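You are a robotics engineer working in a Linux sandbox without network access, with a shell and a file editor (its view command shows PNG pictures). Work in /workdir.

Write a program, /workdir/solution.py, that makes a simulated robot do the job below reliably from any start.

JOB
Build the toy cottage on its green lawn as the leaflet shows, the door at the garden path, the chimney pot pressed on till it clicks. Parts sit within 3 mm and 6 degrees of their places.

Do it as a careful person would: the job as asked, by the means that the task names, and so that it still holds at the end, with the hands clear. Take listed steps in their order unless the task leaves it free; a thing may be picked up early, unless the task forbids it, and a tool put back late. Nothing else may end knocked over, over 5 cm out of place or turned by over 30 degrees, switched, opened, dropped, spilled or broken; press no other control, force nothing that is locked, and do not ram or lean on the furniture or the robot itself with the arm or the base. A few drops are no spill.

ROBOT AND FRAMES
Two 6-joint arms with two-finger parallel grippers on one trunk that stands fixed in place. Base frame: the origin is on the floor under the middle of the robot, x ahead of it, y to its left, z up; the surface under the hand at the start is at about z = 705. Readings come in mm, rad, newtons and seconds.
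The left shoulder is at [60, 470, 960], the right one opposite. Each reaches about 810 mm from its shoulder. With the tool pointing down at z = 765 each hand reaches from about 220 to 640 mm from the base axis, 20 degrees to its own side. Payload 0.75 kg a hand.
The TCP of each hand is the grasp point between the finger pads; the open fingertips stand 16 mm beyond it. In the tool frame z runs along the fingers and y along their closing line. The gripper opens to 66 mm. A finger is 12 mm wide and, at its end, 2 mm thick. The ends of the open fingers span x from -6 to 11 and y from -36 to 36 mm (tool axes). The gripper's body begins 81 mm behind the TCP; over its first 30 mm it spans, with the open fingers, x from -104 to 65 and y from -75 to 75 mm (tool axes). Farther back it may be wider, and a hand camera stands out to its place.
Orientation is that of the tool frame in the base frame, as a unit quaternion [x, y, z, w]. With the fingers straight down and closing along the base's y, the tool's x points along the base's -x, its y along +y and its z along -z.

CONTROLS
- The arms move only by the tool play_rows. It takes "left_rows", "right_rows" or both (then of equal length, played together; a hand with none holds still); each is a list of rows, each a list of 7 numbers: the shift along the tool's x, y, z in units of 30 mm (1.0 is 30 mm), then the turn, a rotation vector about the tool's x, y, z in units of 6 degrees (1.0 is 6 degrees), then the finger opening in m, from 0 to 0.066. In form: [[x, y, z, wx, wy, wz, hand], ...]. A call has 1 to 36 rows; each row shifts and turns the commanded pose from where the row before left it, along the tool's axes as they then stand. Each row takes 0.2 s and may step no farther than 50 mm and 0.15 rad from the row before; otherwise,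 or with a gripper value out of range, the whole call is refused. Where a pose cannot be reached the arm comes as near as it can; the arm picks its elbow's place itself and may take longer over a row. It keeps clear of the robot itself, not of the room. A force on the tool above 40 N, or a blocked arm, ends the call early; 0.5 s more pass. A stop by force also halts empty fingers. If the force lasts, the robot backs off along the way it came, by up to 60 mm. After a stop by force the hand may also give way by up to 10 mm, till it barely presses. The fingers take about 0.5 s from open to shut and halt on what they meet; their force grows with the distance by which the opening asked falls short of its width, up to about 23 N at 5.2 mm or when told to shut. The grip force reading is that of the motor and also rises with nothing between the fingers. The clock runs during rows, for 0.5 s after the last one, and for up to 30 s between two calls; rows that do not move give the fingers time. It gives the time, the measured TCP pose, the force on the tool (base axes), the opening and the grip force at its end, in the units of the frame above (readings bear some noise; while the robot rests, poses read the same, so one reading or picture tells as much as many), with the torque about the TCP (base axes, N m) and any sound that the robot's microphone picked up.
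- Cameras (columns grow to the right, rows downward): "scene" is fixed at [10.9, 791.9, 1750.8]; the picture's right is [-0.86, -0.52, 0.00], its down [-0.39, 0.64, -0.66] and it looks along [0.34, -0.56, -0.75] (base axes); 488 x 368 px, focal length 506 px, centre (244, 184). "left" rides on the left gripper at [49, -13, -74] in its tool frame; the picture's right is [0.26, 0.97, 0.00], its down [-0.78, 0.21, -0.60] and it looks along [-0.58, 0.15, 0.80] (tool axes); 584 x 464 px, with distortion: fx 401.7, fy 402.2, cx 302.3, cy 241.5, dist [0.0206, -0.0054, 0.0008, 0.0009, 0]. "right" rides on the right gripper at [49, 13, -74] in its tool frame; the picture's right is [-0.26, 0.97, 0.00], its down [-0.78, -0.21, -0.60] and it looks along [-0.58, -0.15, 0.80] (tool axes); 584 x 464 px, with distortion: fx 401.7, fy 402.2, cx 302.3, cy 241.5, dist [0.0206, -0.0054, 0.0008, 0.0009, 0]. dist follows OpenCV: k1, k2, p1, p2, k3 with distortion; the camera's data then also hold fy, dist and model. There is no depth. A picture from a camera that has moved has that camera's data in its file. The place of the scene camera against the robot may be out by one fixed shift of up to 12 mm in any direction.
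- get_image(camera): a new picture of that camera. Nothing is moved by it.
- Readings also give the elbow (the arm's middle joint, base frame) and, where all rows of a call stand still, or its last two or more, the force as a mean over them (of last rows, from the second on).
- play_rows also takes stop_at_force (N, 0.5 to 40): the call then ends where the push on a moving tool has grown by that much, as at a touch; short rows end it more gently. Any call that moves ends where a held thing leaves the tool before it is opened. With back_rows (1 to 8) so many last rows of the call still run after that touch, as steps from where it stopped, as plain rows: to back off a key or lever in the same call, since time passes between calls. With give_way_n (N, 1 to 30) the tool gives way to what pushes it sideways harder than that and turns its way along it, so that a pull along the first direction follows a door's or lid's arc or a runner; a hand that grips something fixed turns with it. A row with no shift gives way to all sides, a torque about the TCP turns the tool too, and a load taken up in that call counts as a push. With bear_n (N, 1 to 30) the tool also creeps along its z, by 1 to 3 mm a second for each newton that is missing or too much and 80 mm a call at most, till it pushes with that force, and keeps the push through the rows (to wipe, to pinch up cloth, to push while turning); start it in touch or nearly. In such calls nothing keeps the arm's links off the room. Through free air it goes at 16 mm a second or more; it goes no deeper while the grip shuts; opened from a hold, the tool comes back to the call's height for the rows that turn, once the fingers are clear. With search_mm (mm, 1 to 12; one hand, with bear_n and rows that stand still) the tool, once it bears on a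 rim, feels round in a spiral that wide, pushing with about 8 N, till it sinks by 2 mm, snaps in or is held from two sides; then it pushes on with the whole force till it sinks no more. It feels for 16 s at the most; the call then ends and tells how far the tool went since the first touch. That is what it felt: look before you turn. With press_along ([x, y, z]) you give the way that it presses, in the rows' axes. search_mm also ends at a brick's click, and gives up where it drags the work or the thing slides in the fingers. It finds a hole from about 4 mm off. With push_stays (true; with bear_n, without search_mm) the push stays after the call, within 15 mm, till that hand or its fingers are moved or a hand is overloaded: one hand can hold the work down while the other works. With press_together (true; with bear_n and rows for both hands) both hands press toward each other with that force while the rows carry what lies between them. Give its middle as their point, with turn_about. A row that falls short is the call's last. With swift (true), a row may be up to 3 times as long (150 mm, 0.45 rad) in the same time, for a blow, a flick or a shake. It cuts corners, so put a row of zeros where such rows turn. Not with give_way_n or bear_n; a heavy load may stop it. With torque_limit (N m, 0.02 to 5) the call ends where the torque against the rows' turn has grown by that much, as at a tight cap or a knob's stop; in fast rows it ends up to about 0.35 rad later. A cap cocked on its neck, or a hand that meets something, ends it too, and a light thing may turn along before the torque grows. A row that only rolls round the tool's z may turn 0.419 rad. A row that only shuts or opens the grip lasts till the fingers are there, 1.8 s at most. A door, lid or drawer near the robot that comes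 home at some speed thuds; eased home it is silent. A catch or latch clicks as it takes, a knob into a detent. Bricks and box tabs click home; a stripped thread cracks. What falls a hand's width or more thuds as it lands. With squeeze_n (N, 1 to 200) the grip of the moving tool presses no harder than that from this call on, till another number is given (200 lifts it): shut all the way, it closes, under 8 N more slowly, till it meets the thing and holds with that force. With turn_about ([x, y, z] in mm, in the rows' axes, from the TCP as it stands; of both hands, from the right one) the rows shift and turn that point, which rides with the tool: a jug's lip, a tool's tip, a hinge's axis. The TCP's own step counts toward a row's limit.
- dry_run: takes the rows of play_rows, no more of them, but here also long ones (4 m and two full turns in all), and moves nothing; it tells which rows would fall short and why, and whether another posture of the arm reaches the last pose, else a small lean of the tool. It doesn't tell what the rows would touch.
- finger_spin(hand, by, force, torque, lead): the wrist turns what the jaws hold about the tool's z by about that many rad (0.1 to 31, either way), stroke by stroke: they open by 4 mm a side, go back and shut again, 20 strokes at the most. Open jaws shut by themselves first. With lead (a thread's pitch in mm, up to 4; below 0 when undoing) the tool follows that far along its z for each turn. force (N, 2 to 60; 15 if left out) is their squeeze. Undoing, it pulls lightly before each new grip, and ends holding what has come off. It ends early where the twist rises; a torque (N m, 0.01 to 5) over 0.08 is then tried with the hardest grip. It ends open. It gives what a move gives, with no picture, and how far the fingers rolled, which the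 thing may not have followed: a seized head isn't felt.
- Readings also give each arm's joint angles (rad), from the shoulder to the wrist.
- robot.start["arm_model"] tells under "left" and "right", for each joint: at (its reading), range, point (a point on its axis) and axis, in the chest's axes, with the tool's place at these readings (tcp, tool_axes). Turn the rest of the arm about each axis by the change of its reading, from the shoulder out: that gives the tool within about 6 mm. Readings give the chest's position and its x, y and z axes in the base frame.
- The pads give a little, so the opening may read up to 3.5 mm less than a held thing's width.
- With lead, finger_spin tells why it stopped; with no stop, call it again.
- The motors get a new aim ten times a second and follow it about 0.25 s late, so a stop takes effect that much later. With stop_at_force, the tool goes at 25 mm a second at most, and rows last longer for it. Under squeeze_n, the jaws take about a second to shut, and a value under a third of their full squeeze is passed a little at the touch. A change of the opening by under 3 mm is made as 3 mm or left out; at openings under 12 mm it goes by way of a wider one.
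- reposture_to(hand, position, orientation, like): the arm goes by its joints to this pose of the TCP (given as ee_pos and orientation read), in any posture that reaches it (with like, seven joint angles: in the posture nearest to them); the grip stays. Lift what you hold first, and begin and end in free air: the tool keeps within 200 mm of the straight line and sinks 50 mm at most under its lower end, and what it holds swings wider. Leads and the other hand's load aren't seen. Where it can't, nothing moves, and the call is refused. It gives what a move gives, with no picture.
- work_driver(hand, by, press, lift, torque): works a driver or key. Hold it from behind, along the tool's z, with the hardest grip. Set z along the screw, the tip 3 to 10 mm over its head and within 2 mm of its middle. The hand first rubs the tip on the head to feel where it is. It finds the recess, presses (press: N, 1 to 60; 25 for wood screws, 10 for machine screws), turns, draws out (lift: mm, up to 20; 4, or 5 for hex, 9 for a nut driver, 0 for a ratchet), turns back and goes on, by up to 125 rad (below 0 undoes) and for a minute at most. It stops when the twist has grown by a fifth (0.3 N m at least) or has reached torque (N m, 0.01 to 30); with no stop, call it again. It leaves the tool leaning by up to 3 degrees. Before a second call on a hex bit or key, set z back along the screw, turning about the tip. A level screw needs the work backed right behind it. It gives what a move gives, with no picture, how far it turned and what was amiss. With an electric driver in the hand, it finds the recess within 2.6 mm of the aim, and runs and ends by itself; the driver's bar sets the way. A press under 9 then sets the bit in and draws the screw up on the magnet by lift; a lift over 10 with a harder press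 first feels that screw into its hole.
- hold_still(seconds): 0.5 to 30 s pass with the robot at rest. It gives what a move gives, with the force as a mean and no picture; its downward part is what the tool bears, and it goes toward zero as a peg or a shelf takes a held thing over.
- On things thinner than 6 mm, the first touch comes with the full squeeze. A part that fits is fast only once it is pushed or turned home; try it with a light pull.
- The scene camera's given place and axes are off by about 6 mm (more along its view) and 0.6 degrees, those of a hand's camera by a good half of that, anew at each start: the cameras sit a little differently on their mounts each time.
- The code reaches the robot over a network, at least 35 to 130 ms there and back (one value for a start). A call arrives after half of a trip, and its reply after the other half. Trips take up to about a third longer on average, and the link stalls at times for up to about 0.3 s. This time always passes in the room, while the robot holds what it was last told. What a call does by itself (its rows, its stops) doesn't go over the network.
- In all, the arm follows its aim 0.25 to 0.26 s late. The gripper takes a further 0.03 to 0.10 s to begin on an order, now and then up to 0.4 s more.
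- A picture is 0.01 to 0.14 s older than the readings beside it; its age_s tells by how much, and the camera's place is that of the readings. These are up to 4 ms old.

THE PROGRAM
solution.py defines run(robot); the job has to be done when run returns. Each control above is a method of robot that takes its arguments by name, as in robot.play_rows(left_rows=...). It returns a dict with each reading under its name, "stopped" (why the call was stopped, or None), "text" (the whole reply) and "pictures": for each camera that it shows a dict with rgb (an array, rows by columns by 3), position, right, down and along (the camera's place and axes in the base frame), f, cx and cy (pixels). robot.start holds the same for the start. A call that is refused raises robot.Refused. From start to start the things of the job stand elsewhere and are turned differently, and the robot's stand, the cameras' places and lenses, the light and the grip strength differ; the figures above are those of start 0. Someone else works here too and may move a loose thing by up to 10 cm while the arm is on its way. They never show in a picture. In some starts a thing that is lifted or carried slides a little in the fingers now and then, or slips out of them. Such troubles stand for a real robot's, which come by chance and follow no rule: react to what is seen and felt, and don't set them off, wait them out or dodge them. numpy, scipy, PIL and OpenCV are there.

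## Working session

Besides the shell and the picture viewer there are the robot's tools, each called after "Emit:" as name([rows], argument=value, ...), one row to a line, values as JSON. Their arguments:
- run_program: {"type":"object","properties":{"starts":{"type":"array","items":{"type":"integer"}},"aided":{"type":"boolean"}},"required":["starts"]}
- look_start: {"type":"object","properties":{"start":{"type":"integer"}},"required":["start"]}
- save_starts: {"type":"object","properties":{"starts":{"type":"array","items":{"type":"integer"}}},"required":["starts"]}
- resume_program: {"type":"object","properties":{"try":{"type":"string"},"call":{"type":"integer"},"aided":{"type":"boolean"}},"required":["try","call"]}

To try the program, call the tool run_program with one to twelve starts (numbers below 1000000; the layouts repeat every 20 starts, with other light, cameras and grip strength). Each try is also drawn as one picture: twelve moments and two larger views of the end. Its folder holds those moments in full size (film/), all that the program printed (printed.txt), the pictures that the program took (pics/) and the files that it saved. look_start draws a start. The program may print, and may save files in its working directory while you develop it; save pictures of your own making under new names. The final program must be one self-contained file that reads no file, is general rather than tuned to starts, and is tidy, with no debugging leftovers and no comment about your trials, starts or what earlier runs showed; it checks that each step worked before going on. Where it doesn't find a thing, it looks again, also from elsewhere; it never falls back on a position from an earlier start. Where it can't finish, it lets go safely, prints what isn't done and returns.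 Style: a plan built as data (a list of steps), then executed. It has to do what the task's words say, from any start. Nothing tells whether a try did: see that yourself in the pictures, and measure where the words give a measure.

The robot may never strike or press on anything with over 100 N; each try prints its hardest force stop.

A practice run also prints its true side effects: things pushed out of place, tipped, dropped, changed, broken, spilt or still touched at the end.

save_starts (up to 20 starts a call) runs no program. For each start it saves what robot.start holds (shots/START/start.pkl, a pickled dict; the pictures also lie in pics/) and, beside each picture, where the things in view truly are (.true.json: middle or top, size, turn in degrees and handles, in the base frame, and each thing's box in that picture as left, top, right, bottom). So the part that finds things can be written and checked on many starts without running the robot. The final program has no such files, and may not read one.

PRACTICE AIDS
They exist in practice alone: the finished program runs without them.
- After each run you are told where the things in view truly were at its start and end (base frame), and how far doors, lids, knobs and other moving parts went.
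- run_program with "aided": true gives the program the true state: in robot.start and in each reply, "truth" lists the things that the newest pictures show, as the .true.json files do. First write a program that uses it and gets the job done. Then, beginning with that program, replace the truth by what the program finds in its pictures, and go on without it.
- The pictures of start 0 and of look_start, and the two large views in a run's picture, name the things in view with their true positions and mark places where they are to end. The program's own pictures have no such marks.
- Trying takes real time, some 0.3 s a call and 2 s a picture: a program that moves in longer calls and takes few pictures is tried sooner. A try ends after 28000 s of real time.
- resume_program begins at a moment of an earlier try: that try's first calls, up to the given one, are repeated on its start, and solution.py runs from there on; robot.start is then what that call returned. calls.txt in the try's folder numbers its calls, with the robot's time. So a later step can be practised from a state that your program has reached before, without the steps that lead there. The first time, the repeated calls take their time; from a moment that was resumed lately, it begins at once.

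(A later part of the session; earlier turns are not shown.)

```bash
cd /workdir && cat src/c_world.py src/c_z_search.py
```

```text
# ---------------------------------------------------------------- what is known of the room

Outline = namedtuple("Outline", "pixels normals inner outer weights blur per_twist owners")
Match = namedtuple("Match", "share count")


def spreads(across, upward, tilt, yaw):
    """The uncertainty of a pose, from mm and degrees."""
    return np.array([across, across, upward, tilt * DEG, tilt * DEG, yaw * DEG])


class Body:
    """A rigid thing whose pose on its parent is known with some uncertainty."""

    def __init__(self, world, name, parent, local, spread, shape=None):
        self.world, self.name, self.parent, self.local, self.shape = world, name, parent, local, shape
        self.slot = world.add(self, spread)

    def root(self):
        return self if self.parent is None else self.parent.root()

    def placed(self):
        return self.local if self.parent is None else self.parent.placed() @ self.local

    def response(self):
        """The twist of the body, in the base frame, for each unit of error in the world's state."""
        result = np.zeros((6, len(self.world.covariance))) if self.parent is None else self.parent.response()
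        result[:, self.slot] += adjoint(self.placed())
        return result

    def correct(self, error):
        self.local = self.local @ from_twist(error)

    def loosen(self, spread, about=np.eye(4)):
        """Allows for the body having moved by about that much, in the given frame on it."""
        moved = adjoint(about) * spread
        self.world.covariance[self.slot, self.slot] += moved @ moved.T

    def put(self, parent, local, spread, about=np.eye(4)):
        """Replaces what is known of the body."""
        self.parent, self.local = parent, local
        self.world.covariance[self.slot] = 0
        self.world.covariance[:, self.slot] = 0
        self.loosen(spread, about)

    def hang_on(self, parent):
        """Lets the body ride on another one from now on, where it is."""
        placed = self.placed()
        change = np.eye(len(self.world.covariance))
        change[self.slot] = adjoint(inverse(placed)) @ (self.response() - (parent.response() if parent else 0))
        self.world.covariance = change @ self.world.covariance @ change.T
        self.parent, self.local = parent, inverse(parent.placed()) @ placed if parent else placed

    def tie(self, other, about, target, spread):
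        """Takes in that a frame on the body lies at the target, a pose that rides on the other body."""
        back = inverse(self.placed() @ about)
        response = self.response() - (other.response() if other else 0)
        self.world.measure(adjoint(back) @ response, to_twist(back @ target), spread)

    def doubt(self, other, about=np.eye(4)):
        """The standard deviations of the pose of a frame on the body, relative to another body."""
        response = adjoint(inverse(self.placed() @ about)) @ (self.response() - other.response())
        return np.sqrt(np.maximum(np.diag(response @ self.world.covariance @ response.T), 0))


class World:
    """A Kalman filter over all bodies, corrected by the outlines that pictures show."""

    POINT_SPACING = 5.0
    POINTS_ALIKE = 8.0

    def __init__(self):
        self.bodies = []
        self.covariance = np.zeros((0, 0))
        self.random = np.random.default_rng(0)

    def add(self, body, spread):
        size = len(self.covariance)
        slot = slice(size, size + len(spread))
        self.covariance = np.pad(self.covariance, (0, len(spread)))
        self.covariance[slot, slot] = np.diag(np.square(spread))
        self.bodies.append(body)
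        return slot

    def snapshot(self):
        return [(body.parent, body.local) for body in self.bodies], self.covariance.copy()

    def restore(self, snapshot):
        for body, (parent, local) in zip(self.bodies, snapshot[0]):
            body.parent, body.local = parent, local
        self.covariance = snapshot[1].copy()

    def correct(self, error):
        for body in self.bodies:
            body.correct(error[body.slot])

    def measure(self, response, residual, spread):
        """Takes in a linear measurement of the state's error."""
        cross = self.covariance @ response.T
        gain = cross @ np.linalg.inv(response @ cross + np.diag(np.square(spread)))
        self.correct(gain @ residual)
        self.covariance = self.covariance - gain @ cross.T

    def cast(self, origin, rays, without=()):
        far, colour = np.full(len(rays), np.inf), np.zeros(len(rays), int)
        for body in self.bodies:
            if body.shape and body not in without:
                back = inverse(body.placed())
                its_far, its_colour = body.shape.cast(apply(back, origin), rays @ back[:3, :3].T)
                colour = np.where(its_far < far, its_colour, colour)
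                far = np.minimum(far, its_far)
        return far, colour

    def outline(self, picture, camera, bodies, without=()):
        """The points of the bodies' outlines at which the picture should show a change of colour."""
        view = camera.placed()
        eye, axes = view[:3, 3], view[:3, :3]
        pieces = []
        for number, body in enumerate(bodies):
            placed = body.placed()
            points, normals, colours, weights = body.shape.outline(apply(inverse(placed), eye),
                                                                   self.POINT_SPACING / picture.focal[0])
            pieces.append(((apply(placed, points) - eye) @ axes, normals @ placed[:3, :3].T @ axes, colours,
                           weights, np.full(len(points), number)))
        points, normals, inner, weights, owners = map(np.concatenate, zip(*pieces))
        pixels, normals = picture.project(points), unit(normals[:, :2])
        keep = np.flatnonzero((points[:, 2] > 15) & picture.holds(pixels))
        sides = np.vstack([pixels[keep] + side * normals[keep] for side in (-0.02, -2.0, 2.5)])
        far, colour = (a.reshape(3, -1) for a in self.cast(eye, picture.rays(sides) @ axes.T, without))
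        distance = np.linalg.norm(points[keep], axis=1)
        seen = ((far[0] > distance - 1.5) & (colour[0] == inner[keep]) & (colour[1] == inner[keep])
                & (colour[2] != inner[keep]) & (far[2] > distance - 10))
        keep, outer = keep[seen], colour[2][seen]
        points, normals, owners = points[keep], normals[keep], owners[keep]
        depth = points[:, 2:]
        pull = normals * picture.focal / depth
        pull = np.hstack([pull, -(pull * points[:, :2]).sum(1, keepdims=True) / depth]) @ axes.T
        per_twist = np.hstack([pull, np.cross(points @ axes.T + eye, pull)])
        blur = np.hypot(0.45, 0.15 * picture.focal[0] / depth[:, 0])
        return Outline(pixels[keep], normals, inner[keep], outer, weights[keep], blur, per_twist, owners)

    def response(self, outline, camera, bodies):
        """How many pixels each point of the outline moves for each unit of error in the state."""
        result, of_camera = np.zeros((len(outline.owners), len(self.covariance))), camera.response()
        for number, body in enumerate(bodies):
            result[outline.owners == number] = outline.per_twist[outline.owners == number] @ (body.response() - of_camera)
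        return result

    def insight(self, picture, camera, bodies, frame):
        """For each body, the information on its twist in this frame that a picture would give."""
        outline = self.outline(picture, camera, bodies)
        rows = outline.per_twist @ adjoint(frame) * (np.sqrt(outline.weights / self.POINTS_ALIKE) / outline.blur)[:, None]
        return np.array([rows[outline.owners == k].T @ rows[outline.owners == k] for k in range(len(bodies))])

    def match(self, picture, camera, bodies, without=()):
        """Corrects the state by a picture, and tells for each body how well its outline fits."""
        before = self.snapshot()
        values, vectors = np.linalg.eigh(self.covariance)
        root = vectors * np.sqrt(np.maximum(values, 0))
        state = np.zeros(len(root))
        for reach in (1.0, 0.25, 0.0):
            outline = self.outline(picture, camera, bodies, without)
            if len(outline.pixels) < 8:
                self.restore(before)
                return {body: Match(0.0, 0.0) for body in bodies}
            response = self.response(outline, camera, bodies) @ root
            doubt = reach * np.minimum(np.linalg.norm(response, axis=1), 25)
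            offsets, suits = picture.find_edges(outline.pixels, outline.normals, outline.inner, outline.outer,
                                                int(2.5 * np.percentile(doubt, 95)) + 4)
            offsets = offsets + (response @ state)[:, None]
            state, information = self.settle(outline, response, offsets, suits, doubt, state, reach == 1.0)
            self.restore(before)
            self.correct(root @ state)
        self.covariance = root @ np.linalg.solve(np.eye(len(root)) + information, root.T)
        near = np.abs(offsets - (response @ state)[:, None]) < 1.0 + outline.blur[:, None]
        fits = (near & (suits > 0.2)).any(1) * outline.weights
        self.debug = (outline, fits, state)
        counts = [outline.weights[outline.owners == k].sum() for k in range(len(bodies))]
        return {body: Match(fits[outline.owners == k].sum() / max(counts[k], 1e-6), counts[k])
                for k, body in enumerate(bodies)}

    def settle(self, outline, response, offsets, suits, doubt, state, widely):
        """The whitened state that best lays the outline on the edges found, and the information gained."""
        values, vectors = np.linalg.eigh(response.T @ response)
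        basis = vectors[:, values > 0.5]
        reduced = response @ basis
        offsets = offsets - (response @ state - reduced @ (basis.T @ state))[:, None]
        weights = outline.weights / self.POINTS_ALIKE

        def likeness(guess, width):
            return suits * np.exp(-0.5 * ((offsets - (guess @ reduced.T)[..., None]) / width[:, None]) ** 2)

        def score(guess, width):
            return np.log(0.08 + likeness(guess, width).sum(-1)) @ weights - 0.5 * (guess ** 2).sum(-1)

        guesses = [basis.T @ state]
        if widely and np.percentile(doubt, 90) > 2.5:
            draws = self.random.normal(size=(400, basis.shape[1]))
            order = np.argsort(-score(draws, np.hypot(1.0, 0.4 * doubt)) - 0.4 * (draws ** 2).sum(1))
            guesses += list(draws[order[:7]])
        results = []
        for number, guess in enumerate(guesses):
            for share in (1.0, 0.7, 0.5, 0.35, 0.25, 0.17, 0.1, 0.05, 0.0, 0.0, 0.0)[2 if number else 0:]:
                width = np.hypot(1.6 * outline.blur, share * doubt)
                like = likeness(guess, width)
                like /= 0.08 + like.sum(1, keepdims=True)
                strength = weights * (1.6 / width) ** 2
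                information = (reduced.T * (strength * like.sum(1))) @ reduced
                guess = np.linalg.solve(np.eye(len(guess)) + information,
                                        reduced.T @ (strength * (like * offsets).sum(1)))
            results.append((score(guess, width), guess, information))
        _, guess, information = max(results, key=lambda result: result[0])
        return basis @ guess, basis @ information @ basis.T


Find = namedtuple("Find", "score placed")


class Search:
    """Finds where a shape would explain those colours of a picture that nothing known explains."""

    STRIDE = 2

    def __init__(self, world, picture, camera, without):
        self.picture, self.view = picture, camera.placed()
        self.eye = self.view[:3, 3]
        chances = picture.chances()[::self.STRIDE, ::self.STRIDE]
        pixels = np.indices(chances.shape[:2])[::-1].reshape(2, -1).T * self.STRIDE
        far, colour = world.cast(self.eye, self.rays(pixels), without)
        known = (np.isfinite(far) & (colour != COLOURS.index("wood"))).reshape(chances.shape[:2])
        self.open = ~known * (1 - chances[..., COLOURS.index("black")])
        self.chances = chances * ~known[..., None]

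    def rays(self, pixels):
        return self.picture.rays(pixels) @ self.view[:3, :3].T

    def pixels(self, points):
        return self.picture.project((points - self.eye) @ self.view[:3, :3])

    def seeds(self, colour, height):
        """Points at that height, behind the patches of the colour, the largest first."""
        patches = cv2.morphologyEx(np.uint8(self.chances[..., colour] > 0.5), cv2.MORPH_OPEN, np.ones((2, 2)))
        _, _, stats, middles = cv2.connectedComponentsWithStats(patches)
        rays = self.rays(middles[1:][np.argsort(-stats[1:, cv2.CC_STAT_AREA])] * self.STRIDE)
        rays = rays[rays[:, 2] < -0.2]
        return self.eye + rays * (height - self.eye[2]) / rays[:, 2:]

    def template(self, shape, placed, key):
        """Points that sample the shape's picture and a rim around it, their colours, and what each counts for."""
        corners = self.pixels(apply(placed, shape.points))
        pitch = min(np.sqrt(np.prod(np.ptp(corners, axis=0) + 4) / 500), max(5.0, np.ptp(corners, axis=0).max() / 70))
        grid = np.stack(np.meshgrid(*map(np.arange, corners.min(0) - 2 * pitch, corners.max(0) + 3 * pitch,
                                         [pitch] * 2)), -1)
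        rays, back = self.rays(grid.reshape(-1, 2)), inverse(placed)
        far, colours = shape.cast(apply(back, self.eye), rays @ back[:3, :3].T)
        inside = np.isfinite(far)
        used = cv2.dilate(np.uint8(inside.reshape(grid.shape[:2])), np.ones((3, 3))).ravel() > 0
        far = np.where(inside, far, np.linalg.norm(apply(placed, shape.middle) - self.eye))
        colours = np.where(inside, colours, key)
        counts = np.where(inside, 1.0, -0.7) / np.sqrt(np.bincount(colours, inside)[colours] + 1)
        return (self.eye + rays * far[:, None])[used], colours[used], counts[used] / max(counts[inside].sum(), 1)

    def slide(self, shape, placed, key, span, blurred=None):
        """The best fit among level shifts of up to the span. On a blurred picture only the inside counts."""
        points, colours, counts = self.template(shape, placed, key)
        steps = np.linspace(-span, span, 5 if blurred is None else 9)
        shifts = box(steps, steps, (0,))
        pixels = self.pixels(points + shifts[:, None])
        shown = self.picture.holds(pixels, 1)
        columns, rows = np.moveaxis((pixels / self.STRIDE + 0.5).astype(int) * shown[..., None], -1, 0)
        areas = np.maximum(counts, 0)
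        if blurred is None:
            scores = shown * self.chances[rows, columns, colours] @ counts - 0.2 * shown * self.open[rows, columns] @ areas
        else:
            scores = shown * blurred[rows, columns, colours] @ areas
        return Find(scores.max(), pose(shifts[scores.argmax()]) @ placed)

    def places(self, shape, colour, rest, turns, allowed):
        """The best fits, the very best first. The shape lies as at rest, but shifted and turned."""
        key = COLOURS.index(colour)
        anchor = apply(rest, shape.middles[shape.colours == key].mean(0))
        span, rough, found = 0.4 * shape.radius, [], []
        blurred = cv2.GaussianBlur(self.chances, (0, 0),
                                   span / 8 * self.picture.focal[0] / (self.eye[2] - anchor[2]) / self.STRIDE)
        for seed in [seed for seed in self.seeds(key, anchor[2]) if allowed(seed)][:6]:
            fits = [self.slide(shape, pose(seed, about_z(yaw)) @ pose(-anchor) @ rest, key, span, blurred)
                    for yaw in np.arange(0, 360 / turns, 15) * DEG]
            rough += sorted(fits, key=lambda fit: -fit.score)[:3]
        for fit in sorted(rough, key=lambda fit: -fit.score)[:9]:
            for step in (1 / 4, 1 / 8, 1 / 20):
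                middle = pose(apply(fit.placed, shape.middle))
                fit = max((self.slide(shape, middle @ spin(z=way * step * 26 * DEG) @ inverse(middle) @ fit.placed, key,
                                      step * span) for way in (-1, 0, 1)), key=lambda fit: fit.score)
            found.append(fit)
        return sorted(found, key=lambda fit: -fit.score)
```

```bash
cd /workdir && cat src/d_shapes.py src/e_arm.py
```

```text
# ---------------------------------------------------------------- the parts and the hands

SOCKET_DEPTH, POST_HEIGHT, PANEL_HEIGHT, CHIMNEY_HEIGHT, TRAY_FLOOR = 16.0, 99.0, 75.0, 73.3, 6.0
SOCKET = np.array([55.0, 40.0])
POST_SLOTS = [shift(95, y, TRAY_FLOOR) for y in (-78, -26, 26, 78)]
PANEL_SLOTS = [shift(-45, y, TRAY_FLOOR) for y in (-81, -27, 27, 81)]


def tray_shape(holders=()):
    rims = [box((-150, 150), (way * 122, way * 130), (0, 14)) for way in (1, -1)]
    rims += [box((way * 142, way * 150), (-130, 130), (0, 14)) for way in (1, -1)]
    floor = box((-150, 150), (-130, 130), (0, TRAY_FLOOR))
    return Shape([Solid(points, "wood", 0) for points in (floor, *rims, *holders)])


def rack_shape():
    return tray_shape([box((72, 118), (-106, 106), (TRAY_FLOOR, 22))]
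                      + [apply(slot, box((-25, 25), (-9, 9), (0, 13))) for slot in PANEL_SLOTS])


def lawn_shape():
    paint = (0, 0.05)
    daisies = ((72.6, -71.6), (42, -68.1), (-44.1, -71.6), (-76.8, -68.3))
    return Shape([Solid(rounded(95, 85, 12, (-22, 0)), "green", 0.5),
                  Solid(box((-42, 42), (-34, 34), paint), "wood"),
                  Solid(box((-15.5, 15.5), (-84.3, -34), paint), "white")]
                 + [Solid(disc(4.3, paint, x, y, 12), "white") for x, y in daisies])


def post_shape(half=10.0, groove=3.0, core=5.0, bevel=1.8):
    bar = np.vstack([box((groove, half), (groove, half), (bevel, POST_HEIGHT - bevel)),
                     box((groove + bevel, half - bevel), (groove + bevel, half - bevel), (0, POST_HEIGHT))])
    return Shape([Solid(box((-core, core), (-core, core), (0, POST_HEIGHT)), "brown")]
                 + [Solid(bar * (x, y, 1), "brown") for x, y in CORNERS])


def panel_shape(length, colour):
    return Shape([Solid(box((-length / 2, length / 2), (-2.5, 2.5), (0, PANEL_HEIGHT)), colour)])


def roof_shape(half=82.0, wide=64.9, ridge=57.3, eave=9.6, thick=4.5, stack=13.85, top=73.3, peg=2.75, tip=82.0, bx=78.5, by=60.5, bz=8.0, gx=70.0):
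    inward = thick * unit(np.array([0, eave - ridge, -wide]))
    slope = np.vstack([box((-half, half), (0,), (ridge, ridge - thick)), box((-half, half), (wide,), (eave,)),
                       box((-half, half), (wide,), (eave,)) + inward])
    gable = np.vstack([box((-gx, gx), (0,), (ridge - thick,)), box((-gx, gx), (-by + 2, by - 2), (bz,))])
    return Shape([Solid(slope, "red"), Solid(slope * (1, -1, 1), "red"), Solid(gable, "white", 0),
                  Solid(box((-bx, bx), (-by, by), (0, bz)), "wood", 0),
                  Solid(box((-stack, stack), (-stack, stack), (30, top)), "white"),
                  Solid(np.vstack([disc(peg, (top, tip - 1.5), sides=12), disc(peg - 1.4, (tip,), sides=12)]), "wood", 0.5)])


def pot_shape(body=8.9, rim=10.0, neck=20.0, top=24.0, bevel=0.5):
    return Shape([Solid(np.vstack([disc(body - bevel, (0,)), disc(body, (bevel, neck))]), "orange"),
                  Solid(np.vstack([disc(rim - bevel, (neck, top)), disc(rim, (neck + bevel, top - bevel))]), "orange")])


def finger_shape(side):
    root = box((-17.0, 18.8), (4.6, 21.9), (-30,))
    blade = np.vstack([box((-0.5, 9.5), (0, 1.7), (16.1,)), root])
    heel = np.vstack([root + (0, 0, 0.5), box((-24, 28), (7, 28), (-48, -56)), box((-18, 20), (8, 28), (-80,))])
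    return Shape([Solid(blade * (1, side, 1), "black"), Solid(heel * (1, side, 1), "black", 0)])


def palm_shape():
    block = [(x, y, z) for x, z in ((-90, -92), (-106, -112), (-66, -137), (-50, -112)) for y in (-23, 23)]
    return Shape([Solid(points, "black", 0) for points in (
        box((-16, 24), (-73, 73), (-78, -105)), block, box((-55, 24), (-22, 22), (-105, -140)),
        box((-28, 28), (-28, 28), (-140, -200)), box((24, 66), (-35, 35), (-66, -111)))])


# ---------------------------------------------------------------- the arms

class Chain:
    """The joints of one arm: waist, shoulder, elbow, forearm roll, wrist pitch and wrist roll."""

    JOINTS = [0, 1, 3, 4, 5, 6]
    THICKNESS = 42.0

    def __init__(self, model, chest):
        self.signs = np.where([1, 0, 0, 1, 0, 1], -np.sign(model["axis"][0][2]), 1)
        points, angles = np.array(model["point"])[self.JOINTS], self.own(model["at"])
        self.limits = np.array(model["range"])[self.JOINTS]
        self.shoulder = points[1] + chest
        upper = about_z(angles[0]) @ (points[2] - points[1])
        self.bend = np.arctan2(upper[0], upper[2]) - angles[1]
        self.upper, self.fore, self.hand = np.linalg.norm([upper, points[4] - points[2], model["tcp"] - points[4]],
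                                                          axis=1)

    def own(self, readings):
        """The six joint angles, counted the same way on both arms."""
        return np.array(readings)[self.JOINTS] * self.signs

    def links(self, angles):
        """The tool's pose, and a point on the axis of each joint and that axis."""
        waist = about_z(-angles[0])
        fore = waist @ about_y(angles[1] + angles[2])
        hand = fore @ about_z(-angles[3]) @ about_y(angles[4])
        elbow = self.shoulder + self.upper * (waist @ about_y(angles[1] + self.bend))[:, 2]
        wrist = elbow + self.fore * fore[:, 2]
        return (pose(wrist + self.hand * hand[:, 2], hand @ about_z(-angles[5])),
                np.array([self.shoulder, self.shoulder, elbow, wrist, wrist, wrist]),
                np.array([-UP, waist[:, 1], waist[:, 1], -fore[:, 2], hand[:, 1], -hand[:, 2]]))

    def tool(self, angles):
        return self.links(angles)[0]

    def beads(self, angles):
        """Points along the upper arm and the forearm."""
        _, points, _ = self.links(angles)
        return np.vstack([np.linspace(points[1], points[2], 4)[2:], np.linspace(points[2], points[3], 7)[1:]])

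    def rates(self, angles, frame):
        """The twist of the hand, in this frame, for a turn of each joint."""
        _, points, axes = self.links(angles)
        return adjoint(inverse(frame)) @ np.hstack([np.cross(points, axes), axes]).T

    def stretch(self, tool):
        """By how much the arm could be longer than it has to be for this pose of the tool."""
        return self.upper + self.fore - np.linalg.norm(tool[:3, 3] - self.hand * tool[:3, 2] - self.shoulder)

    def postures(self, tool):
        """The joint angles for a pose of the tool, with the wrist bent one way and the other."""
        wrist = tool[:3, 3] - self.hand * tool[:3, 2] - self.shoulder
        span = min(np.linalg.norm(wrist), self.upper + self.fore - 1e-6)
        slope, waist = np.arctan2(np.hypot(*wrist[:2]), wrist[2]), -np.arctan2(wrist[1], wrist[0])
        upper, fore = (np.arccos(np.clip((span ** 2 + a ** 2 - b ** 2) / (2 * span * a), -1, 1))
                       for a, b in ((self.upper, self.fore), (self.fore, self.upper)))
        shoulder = slope - upper - self.bend
        rest = (about_z(-waist) @ about_y(slope + fore)).T @ tool[:3, :3]
        return np.array([(waist, shoulder, slope + fore - shoulder, -np.arctan2(way * rest[1, 2], way * rest[0, 2]),
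                          way * np.arccos(np.clip(rest[2, 2], -1, 1)), -np.arctan2(way * rest[2, 1], -way * rest[2, 0]))
                         for way in (1, -1)])

    def nearest(self, tool, angles):
        postures = angles + (self.postures(tool) - angles + np.pi) % (2 * np.pi) - np.pi
        return postures[np.abs(postures - angles).sum(1).argmin()]

    def slack(self, angles):
        """The least distance of a joint from its limits."""
        return min((angles - self.limits[:, 0]).min(), (self.limits[:, 1] - angles).min())

    def awkwardness(self, angles):
        """Grows near a straight elbow, a straight wrist and the joints' limits, and with a twisted forearm."""
        straight = max(0.0, 1 - self.stretch(self.tool(angles)) / 40)
        return (2 * straight ** 2 + 2 * max(0.0, 1 - abs(angles[4]) / 0.6) ** 2
                + 2 * max(0.0, 1 - self.slack(angles) / 0.35) ** 2 + 0.25 * angles[3] ** 2 + 0.3 * (angles[4] < 0))

    def loads(self, angles):
        """About how hard the arm's weight turns each joint, as a share of the most."""
        tool, points, axes = self.links(angles)
        weights = np.array([points[2], points[3], tool[:3, 3] - 110 * tool[:3, 2] - 8 * tool[:3, 0]])
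        borne = np.array([[1, 1, 1], [1, 1, 1], [0, 1, 1], [0, 0, 1], [0, 0, 1], [0, 0, 1]])
        levers = (np.cross(weights - points[:, None], -UP) * axes[:, None]).sum(2)
        return (levers * borne).sum(1) / (1, 1500, 700, 90, 90, 90)


class Arm(Body):
    """One arm, as the pose of its tool. Its state is the error of its joint readings.

    That error has a fixed part, a part that grows with the load, and a part that wanders as the joints move.
    """

    FIXED = np.array([15, 20, 20, 45, 25, 25]) * 1e-3
    LOADED = np.array([0, 12, 12, 12, 12, 0]) * 1e-3
    WANDERING = np.array([2.5, 2.5, 2.5, 4, 4, 4]) * 1e-3
    WANDERING_SPAN = 0.4
    LAG = np.array([[2, -3, 0, 3, 1, 3], [-2, -5, -5, -3, -4, -3]]) * 1e-3
    LAG_LOADED = np.array([[0, -2, 0, -3, -3, 0], [0, -48, -6, -3, -3, 0]]) * 1e-3
    COMPLIANCE = np.array([4.5, 3.5, 2.5, 6, 4, 6]) * 1e-6

    def __init__(self, world, side, start):
        super().__init__(world, side, None, np.zeros(18), np.r_[self.FIXED, self.LOADED, self.WANDERING], palm_shape())
        self.chain = Chain(start["arm_model"][side], np.array(start["chest position"]))
        self.angles = self.chain.own(start[f"{side}_joint angles"])
        self.opening, self.squeeze, self.force = 0.0, 0.0, np.zeros(3)
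        self.tints = []
        self.picture = self.develop(start["pictures"][side])
        self.mounts = [inverse(self.reported(start)) @ self.picture.given]
        self.camera = Body(world, "camera", self, self.mounts[0], np.r_[2.5, 2.5, 3.5, np.full(3, 0.4 * DEG)])
        self.fingers = [Body(world, "finger", self, np.eye(4), spreads(0.1, 0.1, 0.05, 0.05), finger_shape(way))
                        for way in (1, -1)]
        self.read(start)
        self.aim, self.asked = self.angles, 66.0
        self.learnt, self.drift = np.zeros((2, 6)), np.zeros(6)
        self.held = None

    def develop(self, data):
        """Makes a picture ready. The first few ones tell the camera's colour cast and brightness."""
        picture = Picture(data)
        tint = picture.wood_tint() if len(self.tints) < 5 else None
        if tint is not None:
            self.tints.append(tint)
        if self.tints:
            picture.tint = np.median(self.tints, 0)
        return picture

    def reported(self, reply):
        return pose(reply[f"{self.name}_ee_pos"], Rotation.from_quat(reply[f"{self.name}_orientation"]).as_matrix())

    def read(self, reply):
        angles = self.chain.own(reply[f"{self.name}_joint angles"])
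        tool = self.chain.tool(angles)
        weights = 1 / np.repeat([0.12, 1.1e-3], 3)
        rates = self.chain.rates(angles, tool) * weights[:, None]
        miss = to_twist(inverse(tool) @ self.reported(reply)) * weights
        self.note(angles + np.linalg.solve(rates.T @ rates + np.eye(6) / 0.6e-3 ** 2, rates.T @ miss))
        opening = reply[f"{self.name}_opening"]
        for way, finger in zip((1, -1), self.fingers):
            finger.local = shift(y=way * (opening - self.opening) / 2) @ finger.local
        self.opening, self.squeeze = opening, reply[f"{self.name}_gripper_force"]
        self.force = np.array(reply[f"{self.name}_ft_force"])

    def expose(self, data):
        """Takes in a new picture, whose camera place tells where the joints have crept since the last reading."""
        self.picture = self.develop(data)
        self.mounts.append(inverse(self.chain.tool(self.angles)) @ self.picture.given)
        first = self.mounts[0]
        mount = first @ from_twist(np.median([to_twist(inverse(first) @ mount) for mount in self.mounts[-15:]], 0))
        self.note(self.chain.nearest(self.picture.given @ inverse(mount), self.angles))

    def note(self, angles):
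        """Takes in a new reading of the joints."""
        kept = np.exp(-np.linalg.norm(angles - self.angles) / self.WANDERING_SPAN)
        slot = slice(self.slot.start + 12, self.slot.stop)
        self.world.covariance[slot] *= kept
        self.world.covariance[:, slot] *= kept
        self.world.covariance[slot, slot] += np.diag((1 - kept ** 2) * self.WANDERING ** 2)
        self.local = self.local * np.repeat([1, 1, kept], 6)
        self.angles, self.load = angles, self.chain.loads(angles)

    def pieces(self, opening):
        """The shapes of the hand at this opening, each with its pose on the tool and the room that it wants."""
        return [(self.shape, np.eye(4), 4.0)] + [(finger.shape, shift(y=way * opening / 2), 0.0)
                                                 for way, finger in zip((1, -1), self.fingers)]

    def true_angles(self):
        return self.angles + self.local[:6] + self.local[6:12] * self.load + self.local[12:]

    def error_at(self, angles):
        """What the true angles will exceed the readings by, in about this posture."""
        kept = np.exp(-np.linalg.norm(angles - self.true_angles()) / self.WANDERING_SPAN)
        return self.local[:6] + self.local[6:12] * self.chain.loads(angles) + kept * self.local[12:]

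    @contextmanager
    def imagined(self, posture):
        """Has the arm stand in this posture, in thought."""
        angles = self.angles
        self.angles = angles + posture - self.true_angles()
        try:
            yield
        finally:
            self.angles = angles

    def postures(self, tool):
        """The postures that give this pose of the tool and leave the joints room, each with its awkwardness."""
        if self.chain.stretch(tool) < 8:
            return []
        return [(posture, self.chain.awkwardness(posture)) for posture in self.chain.postures(tool)
                if self.chain.slack(posture) > 0.1 and abs(posture[4]) > 0.25]

    def lags(self, angles):
        """How far the command has to lie beyond a joint to move it forward, and to move it back."""
        return self.LAG + self.LAG_LOADED * self.chain.loads(angles) + self.learnt + self.drift

    def learn(self, before):
        """Corrects the lags by how far the joints stayed behind their command on their way from these angles."""
        forward, back = surplus = np.clip(self.aim - self.angles - self.lags(self.angles), -0.01, 0.01)
        went_forward = (self.angles - before > 1.5e-3) | (forward > 0)
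        went_back = ((self.angles - before < -1.5e-3) | (back < 0)) & ~went_forward
        surplus = surplus * (went_forward, went_back)
        self.learnt += 0.1 * surplus
        self.drift += 0.35 * surplus.sum(0)

    def placed(self):
        return self.chain.tool(self.true_angles())

    def response(self):
        twists = self.chain.rates(self.true_angles(), np.eye(4))
        result = np.zeros((6, len(self.world.covariance)))
        result[:, self.slot] = np.hstack([twists, twists * self.load, twists])
        return result

    def correct(self, error):
        self.local = self.local + error
```

```bash
cd /workdir && cat src/f_rig.py src/g_parts.py
```

```text
# ---------------------------------------------------------------- room to move

class Space:
    """The room that one arm has while everything else stands still."""

    ENOUGH, APART = 30.0, 22.0

    def __init__(self, rig, arm, without=(), opening=None):
        self.rig, self.arm, self.other = rig, arm, rig.other(arm)
        self.moving = arm.pieces(arm.opening if opening is None else opening)
        if arm.held and arm.held not in without:
            self.moving.append((arm.held.shape, arm.held.local, 0.0))
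        self.still = [(body.shape, inverse(body.placed()), 0.0) for body in rig.world.bodies
                      if body.shape and body.root() not in rig.arms and body not in without]
        self.without, self.theirs, self.their_links = without, [], np.zeros((0, 3))
        if self.other not in without:
            self.mind(self.other.true_angles())

    def mind(self, angles):
        """Keeps clear of the other arm in this posture, too."""
        back = self.other.placed() @ inverse(self.other.chain.tool(angles))
        self.theirs += [(body.shape, inverse(body.placed()) @ back, self.APART) for body in self.rig.world.bodies
                        if body.shape and body.root() is self.other and body not in self.without]
        self.their_links = np.vstack([self.their_links, self.other.chain.beads(angles)])

    def clearance(self, angles):
        """The least distance, beyond what is wanted in any case, from the arm in this posture to anything."""
        tool, links = self.arm.chain.tool(angles), self.arm.chain.beads(angles)
        least = min(self.ENOUGH, self.rig.bounds(links[2:]).min() - Chain.THICKNESS)
        for shape, back, spare in self.still + self.theirs:
            least = min(least, shape.distances(apply(back, links)).min() - Chain.THICKNESS - spare)
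        if len(self.their_links):
            apart = np.linalg.norm(links[:, None] - self.their_links, axis=2).min()
            least = min(least, apart - 2 * Chain.THICKNESS - self.APART)
        for shape, local, own_spare in self.moving:
            placed = tool @ local
            least = min(least, self.rig.bounds(apply(placed, shape.points)).min() - 4.5 * own_spare)
            if len(self.their_links):
                least = min(least, shape.distances(apply(inverse(placed), self.their_links)).min() - Chain.THICKNESS - self.APART)
            for other, back, spare in self.still + self.theirs:
                if least > 0:
                    spare += own_spare
                    least = other.distance(shape, back @ placed, least + spare) - spare
        return least

    def passable(self, first, last, margins):
        """Whether the joints can go evenly from one posture to the other, with the margins at its ends."""
        count = int(np.abs(last - first) @ (650, 650, 500, 300, 300, 120) / 30) + 2
        shares = np.arange(1, count) / count
        for share in shares[np.argsort(np.abs(shares - 0.5) % 0.25)]:
            needed = min(18.0, margins[0] + 6 * share * count - 6, margins[1] + 6 * (1 - share) * count - 6)
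            if self.clearance(first + share * (last - first)) < needed:
                return False
        return True

    def route(self, first, last):
        """Postures by which the arm gets from the first to the last one."""
        chain = self.arm.chain
        ends = [(posture, self.clearance(posture)) for posture in (first, last)]
        if self.passable(first, last, (ends[0][1], ends[1][1])):
            return [last]
        trees = [[(posture, margin, [posture])] for posture, margin in ends]
        for attempt in range(300):
            near, far = trees[attempt % 2], trees[1 - attempt % 2]
            start, margin, path = near[self.rig.world.random.integers(len(near))]
            tool = chain.tool(start)
            if attempt < 6:
                tool[:3, 3] += (40 + 25 * attempt) * (UP - 0.2 * unit(tool[:3, 3] - chain.shoulder))
                between = chain.nearest(tool, start)
            else:
                between = start + self.rig.world.random.random() * (far[0][0] - start) * self.rig.world.random.random(6)
                between += self.rig.world.random.normal((0, -0.15, -0.05, 0, 0, 0), (0.15, 0.2, 0.2, 0.3, 0.3, 0.3))
            if chain.slack(between) < 0.05 or self.clearance(between) < 18 \
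                    or not self.passable(start, between, (margin, 18)):
                continue
            near.append((between, 18, path + [between]))
            for end, end_margin, rest in far[:1] + far[1:][-3:]:
                if self.passable(between, end, (18, end_margin)):
                    whole = path + [between] + rest[::-1]
                    return (whole[::-1] if attempt % 2 else whole)[1:]
        raise NoWay(f"the {self.arm.name} arm finds no free way")


# ---------------------------------------------------------------- moving and looking

class Rig:
    """The robot: moves its arms against their friction, and keeps the world up to date."""

    def __init__(self, robot):
        self.robot, self.world = robot, World()
        self.left, self.right = self.arms = [Arm(self.world, side, robot.start) for side in ("left", "right")]
        self.back = 480.0
        self.heard = ""

    def other(self, arm):
        return self.right if arm is self.left else self.left

    def bounds(self, points):
        """How far points keep from the table, the robot's trunk and whatever stands behind the kit."""
        x, y, z = points.T
        behind = np.maximum(0.92 * (self.back - x) + 0.38 * (z - TABLE), z - TABLE - 290)
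        return np.minimum.reduce([z - TABLE, behind, np.maximum(x - 125, z - 1010)])

    def call(self, arm, control, **arguments):
        """Uses a control that moves this arm."""
        reply = getattr(self.robot, control)(**arguments)
        for each in self.arms:
            each.read(reply)
        self.heard += str(reply.get("heard") or "")
        if reply["stopped"]:
            arm.aim = None
            raise Trouble(f"the {arm.name} arm was stopped: {reply['stopped']}")

    def play(self, arm, aims, still, **options):
        """Sends the arm's command through these joint angles."""
        tools = [arm.chain.tool(aim) for aim in [arm.aim, *aims]]
        rows = []
        for first, last in zip(tools, tools[1:]):
            far, angle = gap(first, last)
            count = int(max(far / 45, angle / 0.14)) + 1
            stages = [blend(first, last, k / count) for k in range(count + 1)]
            rows += [to_twist(inverse(a) @ b) / np.repeat([30, 6 * DEG], 3) for a, b in zip(stages, stages[1:])]
        rows = [[*map(float, row), arm.asked / 1000] for row in rows + [np.zeros(6)] * still]
        arm.aim = aims[-1] if aims else arm.aim
        for first in range(0, len(rows), 36):
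            self.call(arm, "play_rows", **{f"{arm.name}_rows": rows[first:first + 36]}, **options)

    def grip(self, arm, opening, newtons=200):
        arm.asked = float(opening)
        self.play(arm, [], 3, squeeze_n=newtons)

    def steer(self, arm, goals):
        """Leads the joints through these readings, making up for the lag that friction gives them."""
        start = last = arm.angles
        lag, aims = arm.aim - arm.angles, []
        arm.drift *= np.exp(-np.abs(goals[-1] - start).max() / 0.05)
        for goal in goals:
            moving = np.abs(goal - last) > 3e-4
            needed = np.where(moving, np.where(goal > last, *arm.lags(goal)), lag)
            if np.abs(needed - lag).max() > 0.012:
                aims.append(last + needed)
            lag, last = needed, np.where(moving, goal, last)
            aims.append(last + lag)
        self.play(arm, aims, 1)
        arm.learn(start)

    def bear(self, arm, newtons):
        """Adds about so much to the force with which the tool pushes straight down."""
        levers = arm.chain.rates(arm.true_angles(), pose(arm.placed()[:3, 3]))[2]
        self.play(arm, [arm.aim - newtons * levers * arm.COMPLIANCE], 2)

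    def go(self, arm, postures, opening=None):
        """Travels to the first posture, once the other hand is out of the way of them all."""
        other, opening = self.other(arm), arm.asked if opening is None else opening
        if opening < arm.asked:
            self.grip(arm, opening)
        with_it, without_it = Space(self, arm), Space(self, arm, [other])
        if not other.held and any(with_it.clearance(posture) < min(without_it.clearance(posture), 10) - 0.1
                                  for posture in postures):
            self.park(other)
        try:
            self.travel(arm, postures[0])
        except NoWay:
            self.park(other)
            self.travel(arm, postures[0])
        if opening > arm.asked:
            self.grip(arm, opening)

    def park(self, arm):
        side = np.sign(arm.chain.shoulder[1])
        posture, _ = min(arm.postures(shift(340, 400 * side, 1010) @ DOWNWARD), key=lambda option: option[1])
        if np.abs(posture - arm.true_angles()).max() > 0.15:
            self.travel(arm, posture)

    def travel(self, arm, posture):
        """Takes the arm to a posture through free air."""
        for stage in Space(self, arm).route(arm.true_angles(), posture):
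            self.swing(arm, stage)

    def swing(self, arm, posture, splits=3):
        """Moves the joints evenly to a posture, in halves if the robot refuses the whole way."""
        arm.drift[:] = 0
        reading = posture - arm.error_at(posture)
        try:
            self.command(arm, reading + np.where(reading > arm.angles, *arm.lags(reading)))
        except self.robot.Refused as refusal:
            if not splits:
                raise NoWay(f"the {arm.name} arm can't get there: {refusal}") from refusal
            for stage in ((arm.true_angles() + posture) / 2, posture):
                self.swing(arm, stage, splits - 1)

    def command(self, arm, aim):
        """Sets the arm's command to these joint angles, whatever it was."""
        tool, like = arm.chain.tool(aim), np.zeros(7)
        like[Chain.JOINTS] = aim * arm.chain.signs
        self.call(arm, "reposture_to", hand=arm.name, position=tool[:3, 3].tolist(), like=like.tolist(),
                  orientation=Rotation.from_matrix(tool[:3, :3]).as_quat().tolist())
        arm.aim = aim

    def relax(self, arm):
        """Takes all push out of the command of an arm that was stopped or is caught."""
        arm.drift[:] = 0
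        self.command(arm, arm.angles + arm.lags(arm.angles).mean(0))

    def glide(self, arm, target, about=np.eye(4), step=8.0):
        """Moves a frame on the tool straight to the target."""
        posture = arm.true_angles()
        start = arm.chain.tool(posture) @ about
        far, angle = gap(start, target)
        count = int(max(far, 150 * angle) / step) + 1
        goals = []
        for k in range(1, count + 1):
            posture = arm.chain.nearest(blend(start, target, k / count) @ inverse(about), posture)
            goals.append(posture - arm.error_at(posture))
        self.steer(arm, goals)

    def nudge(self, arm, target, about, loose):
        """One small move toward the target. The wrist, which moves by jerks, is used only where it is needed."""
        frame = arm.placed() @ about
        rates = arm.chain.rates(arm.true_angles(), frame) / loose[:, None]
        miss = to_twist(inverse(frame) @ target) / loose
        used = np.ones(6, bool)
        for _ in range(3):
            change = np.zeros(6)
            change[used] = np.linalg.solve(rates[:, used].T @ rates[:, used] + np.eye(used.sum()) / 0.04 ** 2,
                                           rates[:, used].T @ miss)
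            used &= np.abs(change) > np.array([0.4, 0.6, 0.9, 4, 3.5, 5]) * 1e-3
        self.steer(arm, [arm.angles + change * used])

    def hone(self, arm, target, about, loose, tries=6):
        """Nudges till a frame on the tool is at the target, within these bounds along its own axes."""
        for attempt in range(tries + 1):
            if (np.abs(to_twist(inverse(arm.placed() @ about) @ target)) < loose).all():
                return True
            if attempt < tries:
                self.nudge(arm, target, about, loose)
        return False

    def creep(self, arm, first, last, about, loose):
        """Leads a frame on the tool from one pose to another in short moves, each of which corrects the one before."""
        far, angle = gap(first, last)
        count = int(max(far, 100 * angle) / 2.3) + 1
        for k in range(1, count + 1):
            self.nudge(arm, blend(first, last, k / count), about, loose)

    def shoot(self, arm):
        arm.expose(self.robot.get_image(camera=arm.name)["pictures"][arm.name])
        return arm.picture

    def vantage(self, arm, bodies, focus, loose, space=None, known=0.0, distances=(185, 250)):
        """A free posture from which the arm's camera tells best how the bodies lie at the focus, or None."""
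        space, options = space or Space(self, arm, opening=66), []
        to_tool = spin(x=-0.06) @ inverse(arm.camera.local)
        for azimuth, tilt, roll, distance in itertools.product(range(0, 360, 24), (15, 32, 46, 57, 67), range(0, 360, 36),
                                                               distances):
            axes = about_z(azimuth * DEG) @ about_y(np.pi - tilt * DEG) @ about_z(roll * DEG)
            tool = pose(focus[:3, 3] - distance * axes[:, 2], axes) @ to_tool
            options += [(cost + 0.15 * np.abs(posture - arm.angles).sum(), (azimuth, tilt, distance), posture)
                        for posture, cost in arm.postures(tool)]
        best, tried = (np.inf, None), set()
        for cost, place, posture in sorted(options, key=lambda option: option[0]):
            if cost > best[0] or len(tried) > 60:
                break
            if place not in tried and space.clearance(posture) >= 19:
                tried.add(place)
                with arm.imagined(posture):
                    information = known + self.world.insight(arm.picture, arm.camera, bodies, focus)
                left = np.linalg.inv(information * np.outer(loose, loose) + np.eye(6) / 25)
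                best = min(best, (cost + 1.5 * np.log(1 + 3 * np.einsum("kii", left).sum()), posture),
                           key=lambda option: option[0])
        return best[1]


# ---------------------------------------------------------------- the things of the job

Grasp = namedtuple("Grasp", "tool cost")
NOWHERE = shift(z=-1000)


def grasp(point, way, tilt, depth, cost=0.0):
    """The tool on a part: over the point, turned and leaning by these degrees, the fingertips that far beyond it."""
    tool = shift(*point) @ spin(z=way * DEG) @ DOWNWARD @ spin(y=tilt * DEG) @ shift(-4.2, 0, depth - 16)
    return Grasp(tool, cost + (tilt / 40) ** 2 * (1.0 if tilt > 0 else 1.3))


class Thing(Body):
    """Something to be found: by its colour, in one of the ways that it can rest on the table or a tray."""

    def __init__(self, world, name, shape, colour, rests, unsure=3.0):
        """A rest is a pose over the table and how often it repeats in a turn; its height is unsure by so much."""
        super().__init__(world, name, None, NOWHERE, np.zeros(6), shape)
        self.colour, self.rests, self.unsure = colour, rests, unsure

    def middle(self):
        return apply(self.placed(), self.shape.middle)

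    def family(self):
        """The thing and all that rides on it."""
        return [self] + [member for body in self.world.bodies if body.parent is self for member in body.family()]

    def figure(self):
        """The shape that the thing shows, with all that rides on it."""
        back = inverse(self.placed())
        return Shape([Solid(apply(back @ member.placed(), solid.points), solid.colour)
                      for member in self.family() for solid in member.shape.solids if solid.weight])

    def look_alikes(self, placed):
        """The poses in which the thing would look much as in this one: end for end, if it is small."""
        middle = pose(apply(placed, self.shape.middle))
        return [middle @ spin(z=np.pi) @ inverse(middle) @ placed] if self.shape.radius < 30 and abs(placed[2, 2]) < 0.5 else []

    def upright(self):
        """A frame on the thing, at its middle, with the axes of the base."""
        return inverse(self.placed()) @ pose(self.middle())


class Part(Thing):
    """A piece of the cottage, with the ways to hold it and the turns that leave it the same."""

    def __init__(self, world, name, shape, colour, rests, width, grasps, turns, entry, hover):
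        """The fingers span the width. The part is carried to the hover height over its seat; lowered from there,
        it first meets something at the entry height."""
        super().__init__(world, name, shape, colour, [(shift(z=TRAY_FLOOR / 2) @ rest, n) for rest, n in rests])
        self.width, self.grasps, self.entry, self.hover = width, grasps, entry, hover
        self.twins = [spin(z=2 * np.pi * k / turns) for k in range(turns)]


def make_post(world):
    grasps = [grasp((0, 0, height), 0, tilt, 8, cost) for height, cost in ((85, 0.0), (55, 0.5))
              for tilt in range(-56, 81, 8)]
    rests = [(np.eye(4), 4), (shift(z=10) @ spin(y=90 * DEG), 2)]
    return Part(world, "post", post_shape(), "brown", rests, 20.0, grasps, 4, SOCKET_DEPTH, POST_HEIGHT + 12)


def make_panel(world, length, colour):
    grasps = [grasp((along, 0, 67), 0, tilt, 7, abs(along) / 40) for tilt in range(-56, 65, 8)
              for along in (-24, -16, -8, 0, 8, 16, 24)]
    rests = [(np.eye(4), 2), (shift(z=2.5) @ spin(x=90 * DEG), 1)]
    return Part(world, f"{colour} panel", panel_shape(length, colour), colour, rests, 5.0, grasps, 2,
                POST_HEIGHT - SOCKET_DEPTH, POST_HEIGHT + 9)


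def make_roof(world):
    grasps = [grasp((0, 0, height), way, tilt, 6, cost) for way, height, cost in ((0, 62, 0.0), (90, 66, 0.4))
              for tilt in range(-56, 57, 8)]
    return Part(world, "roof", roof_shape(), "red", [(np.eye(4), 2)], 27.7, grasps, 2, 8.0, 35.0)


def make_pot(world):
    grasps = [Grasp(grasp((0, 0, 12), 0, tilt, 5).tool, 0.3 * (tilt < 0)) for tilt in range(-90, 91, 10)]
    rests = [(np.eye(4), 24), (shift(z=8.9) @ spin(y=87 * DEG), 1), (shift(z=24) @ spin(y=np.pi), 24)]
    return Part(world, "pot", pot_shape(), "orange", rests, 17.8, grasps, 24, 8.7, 35.0)
```

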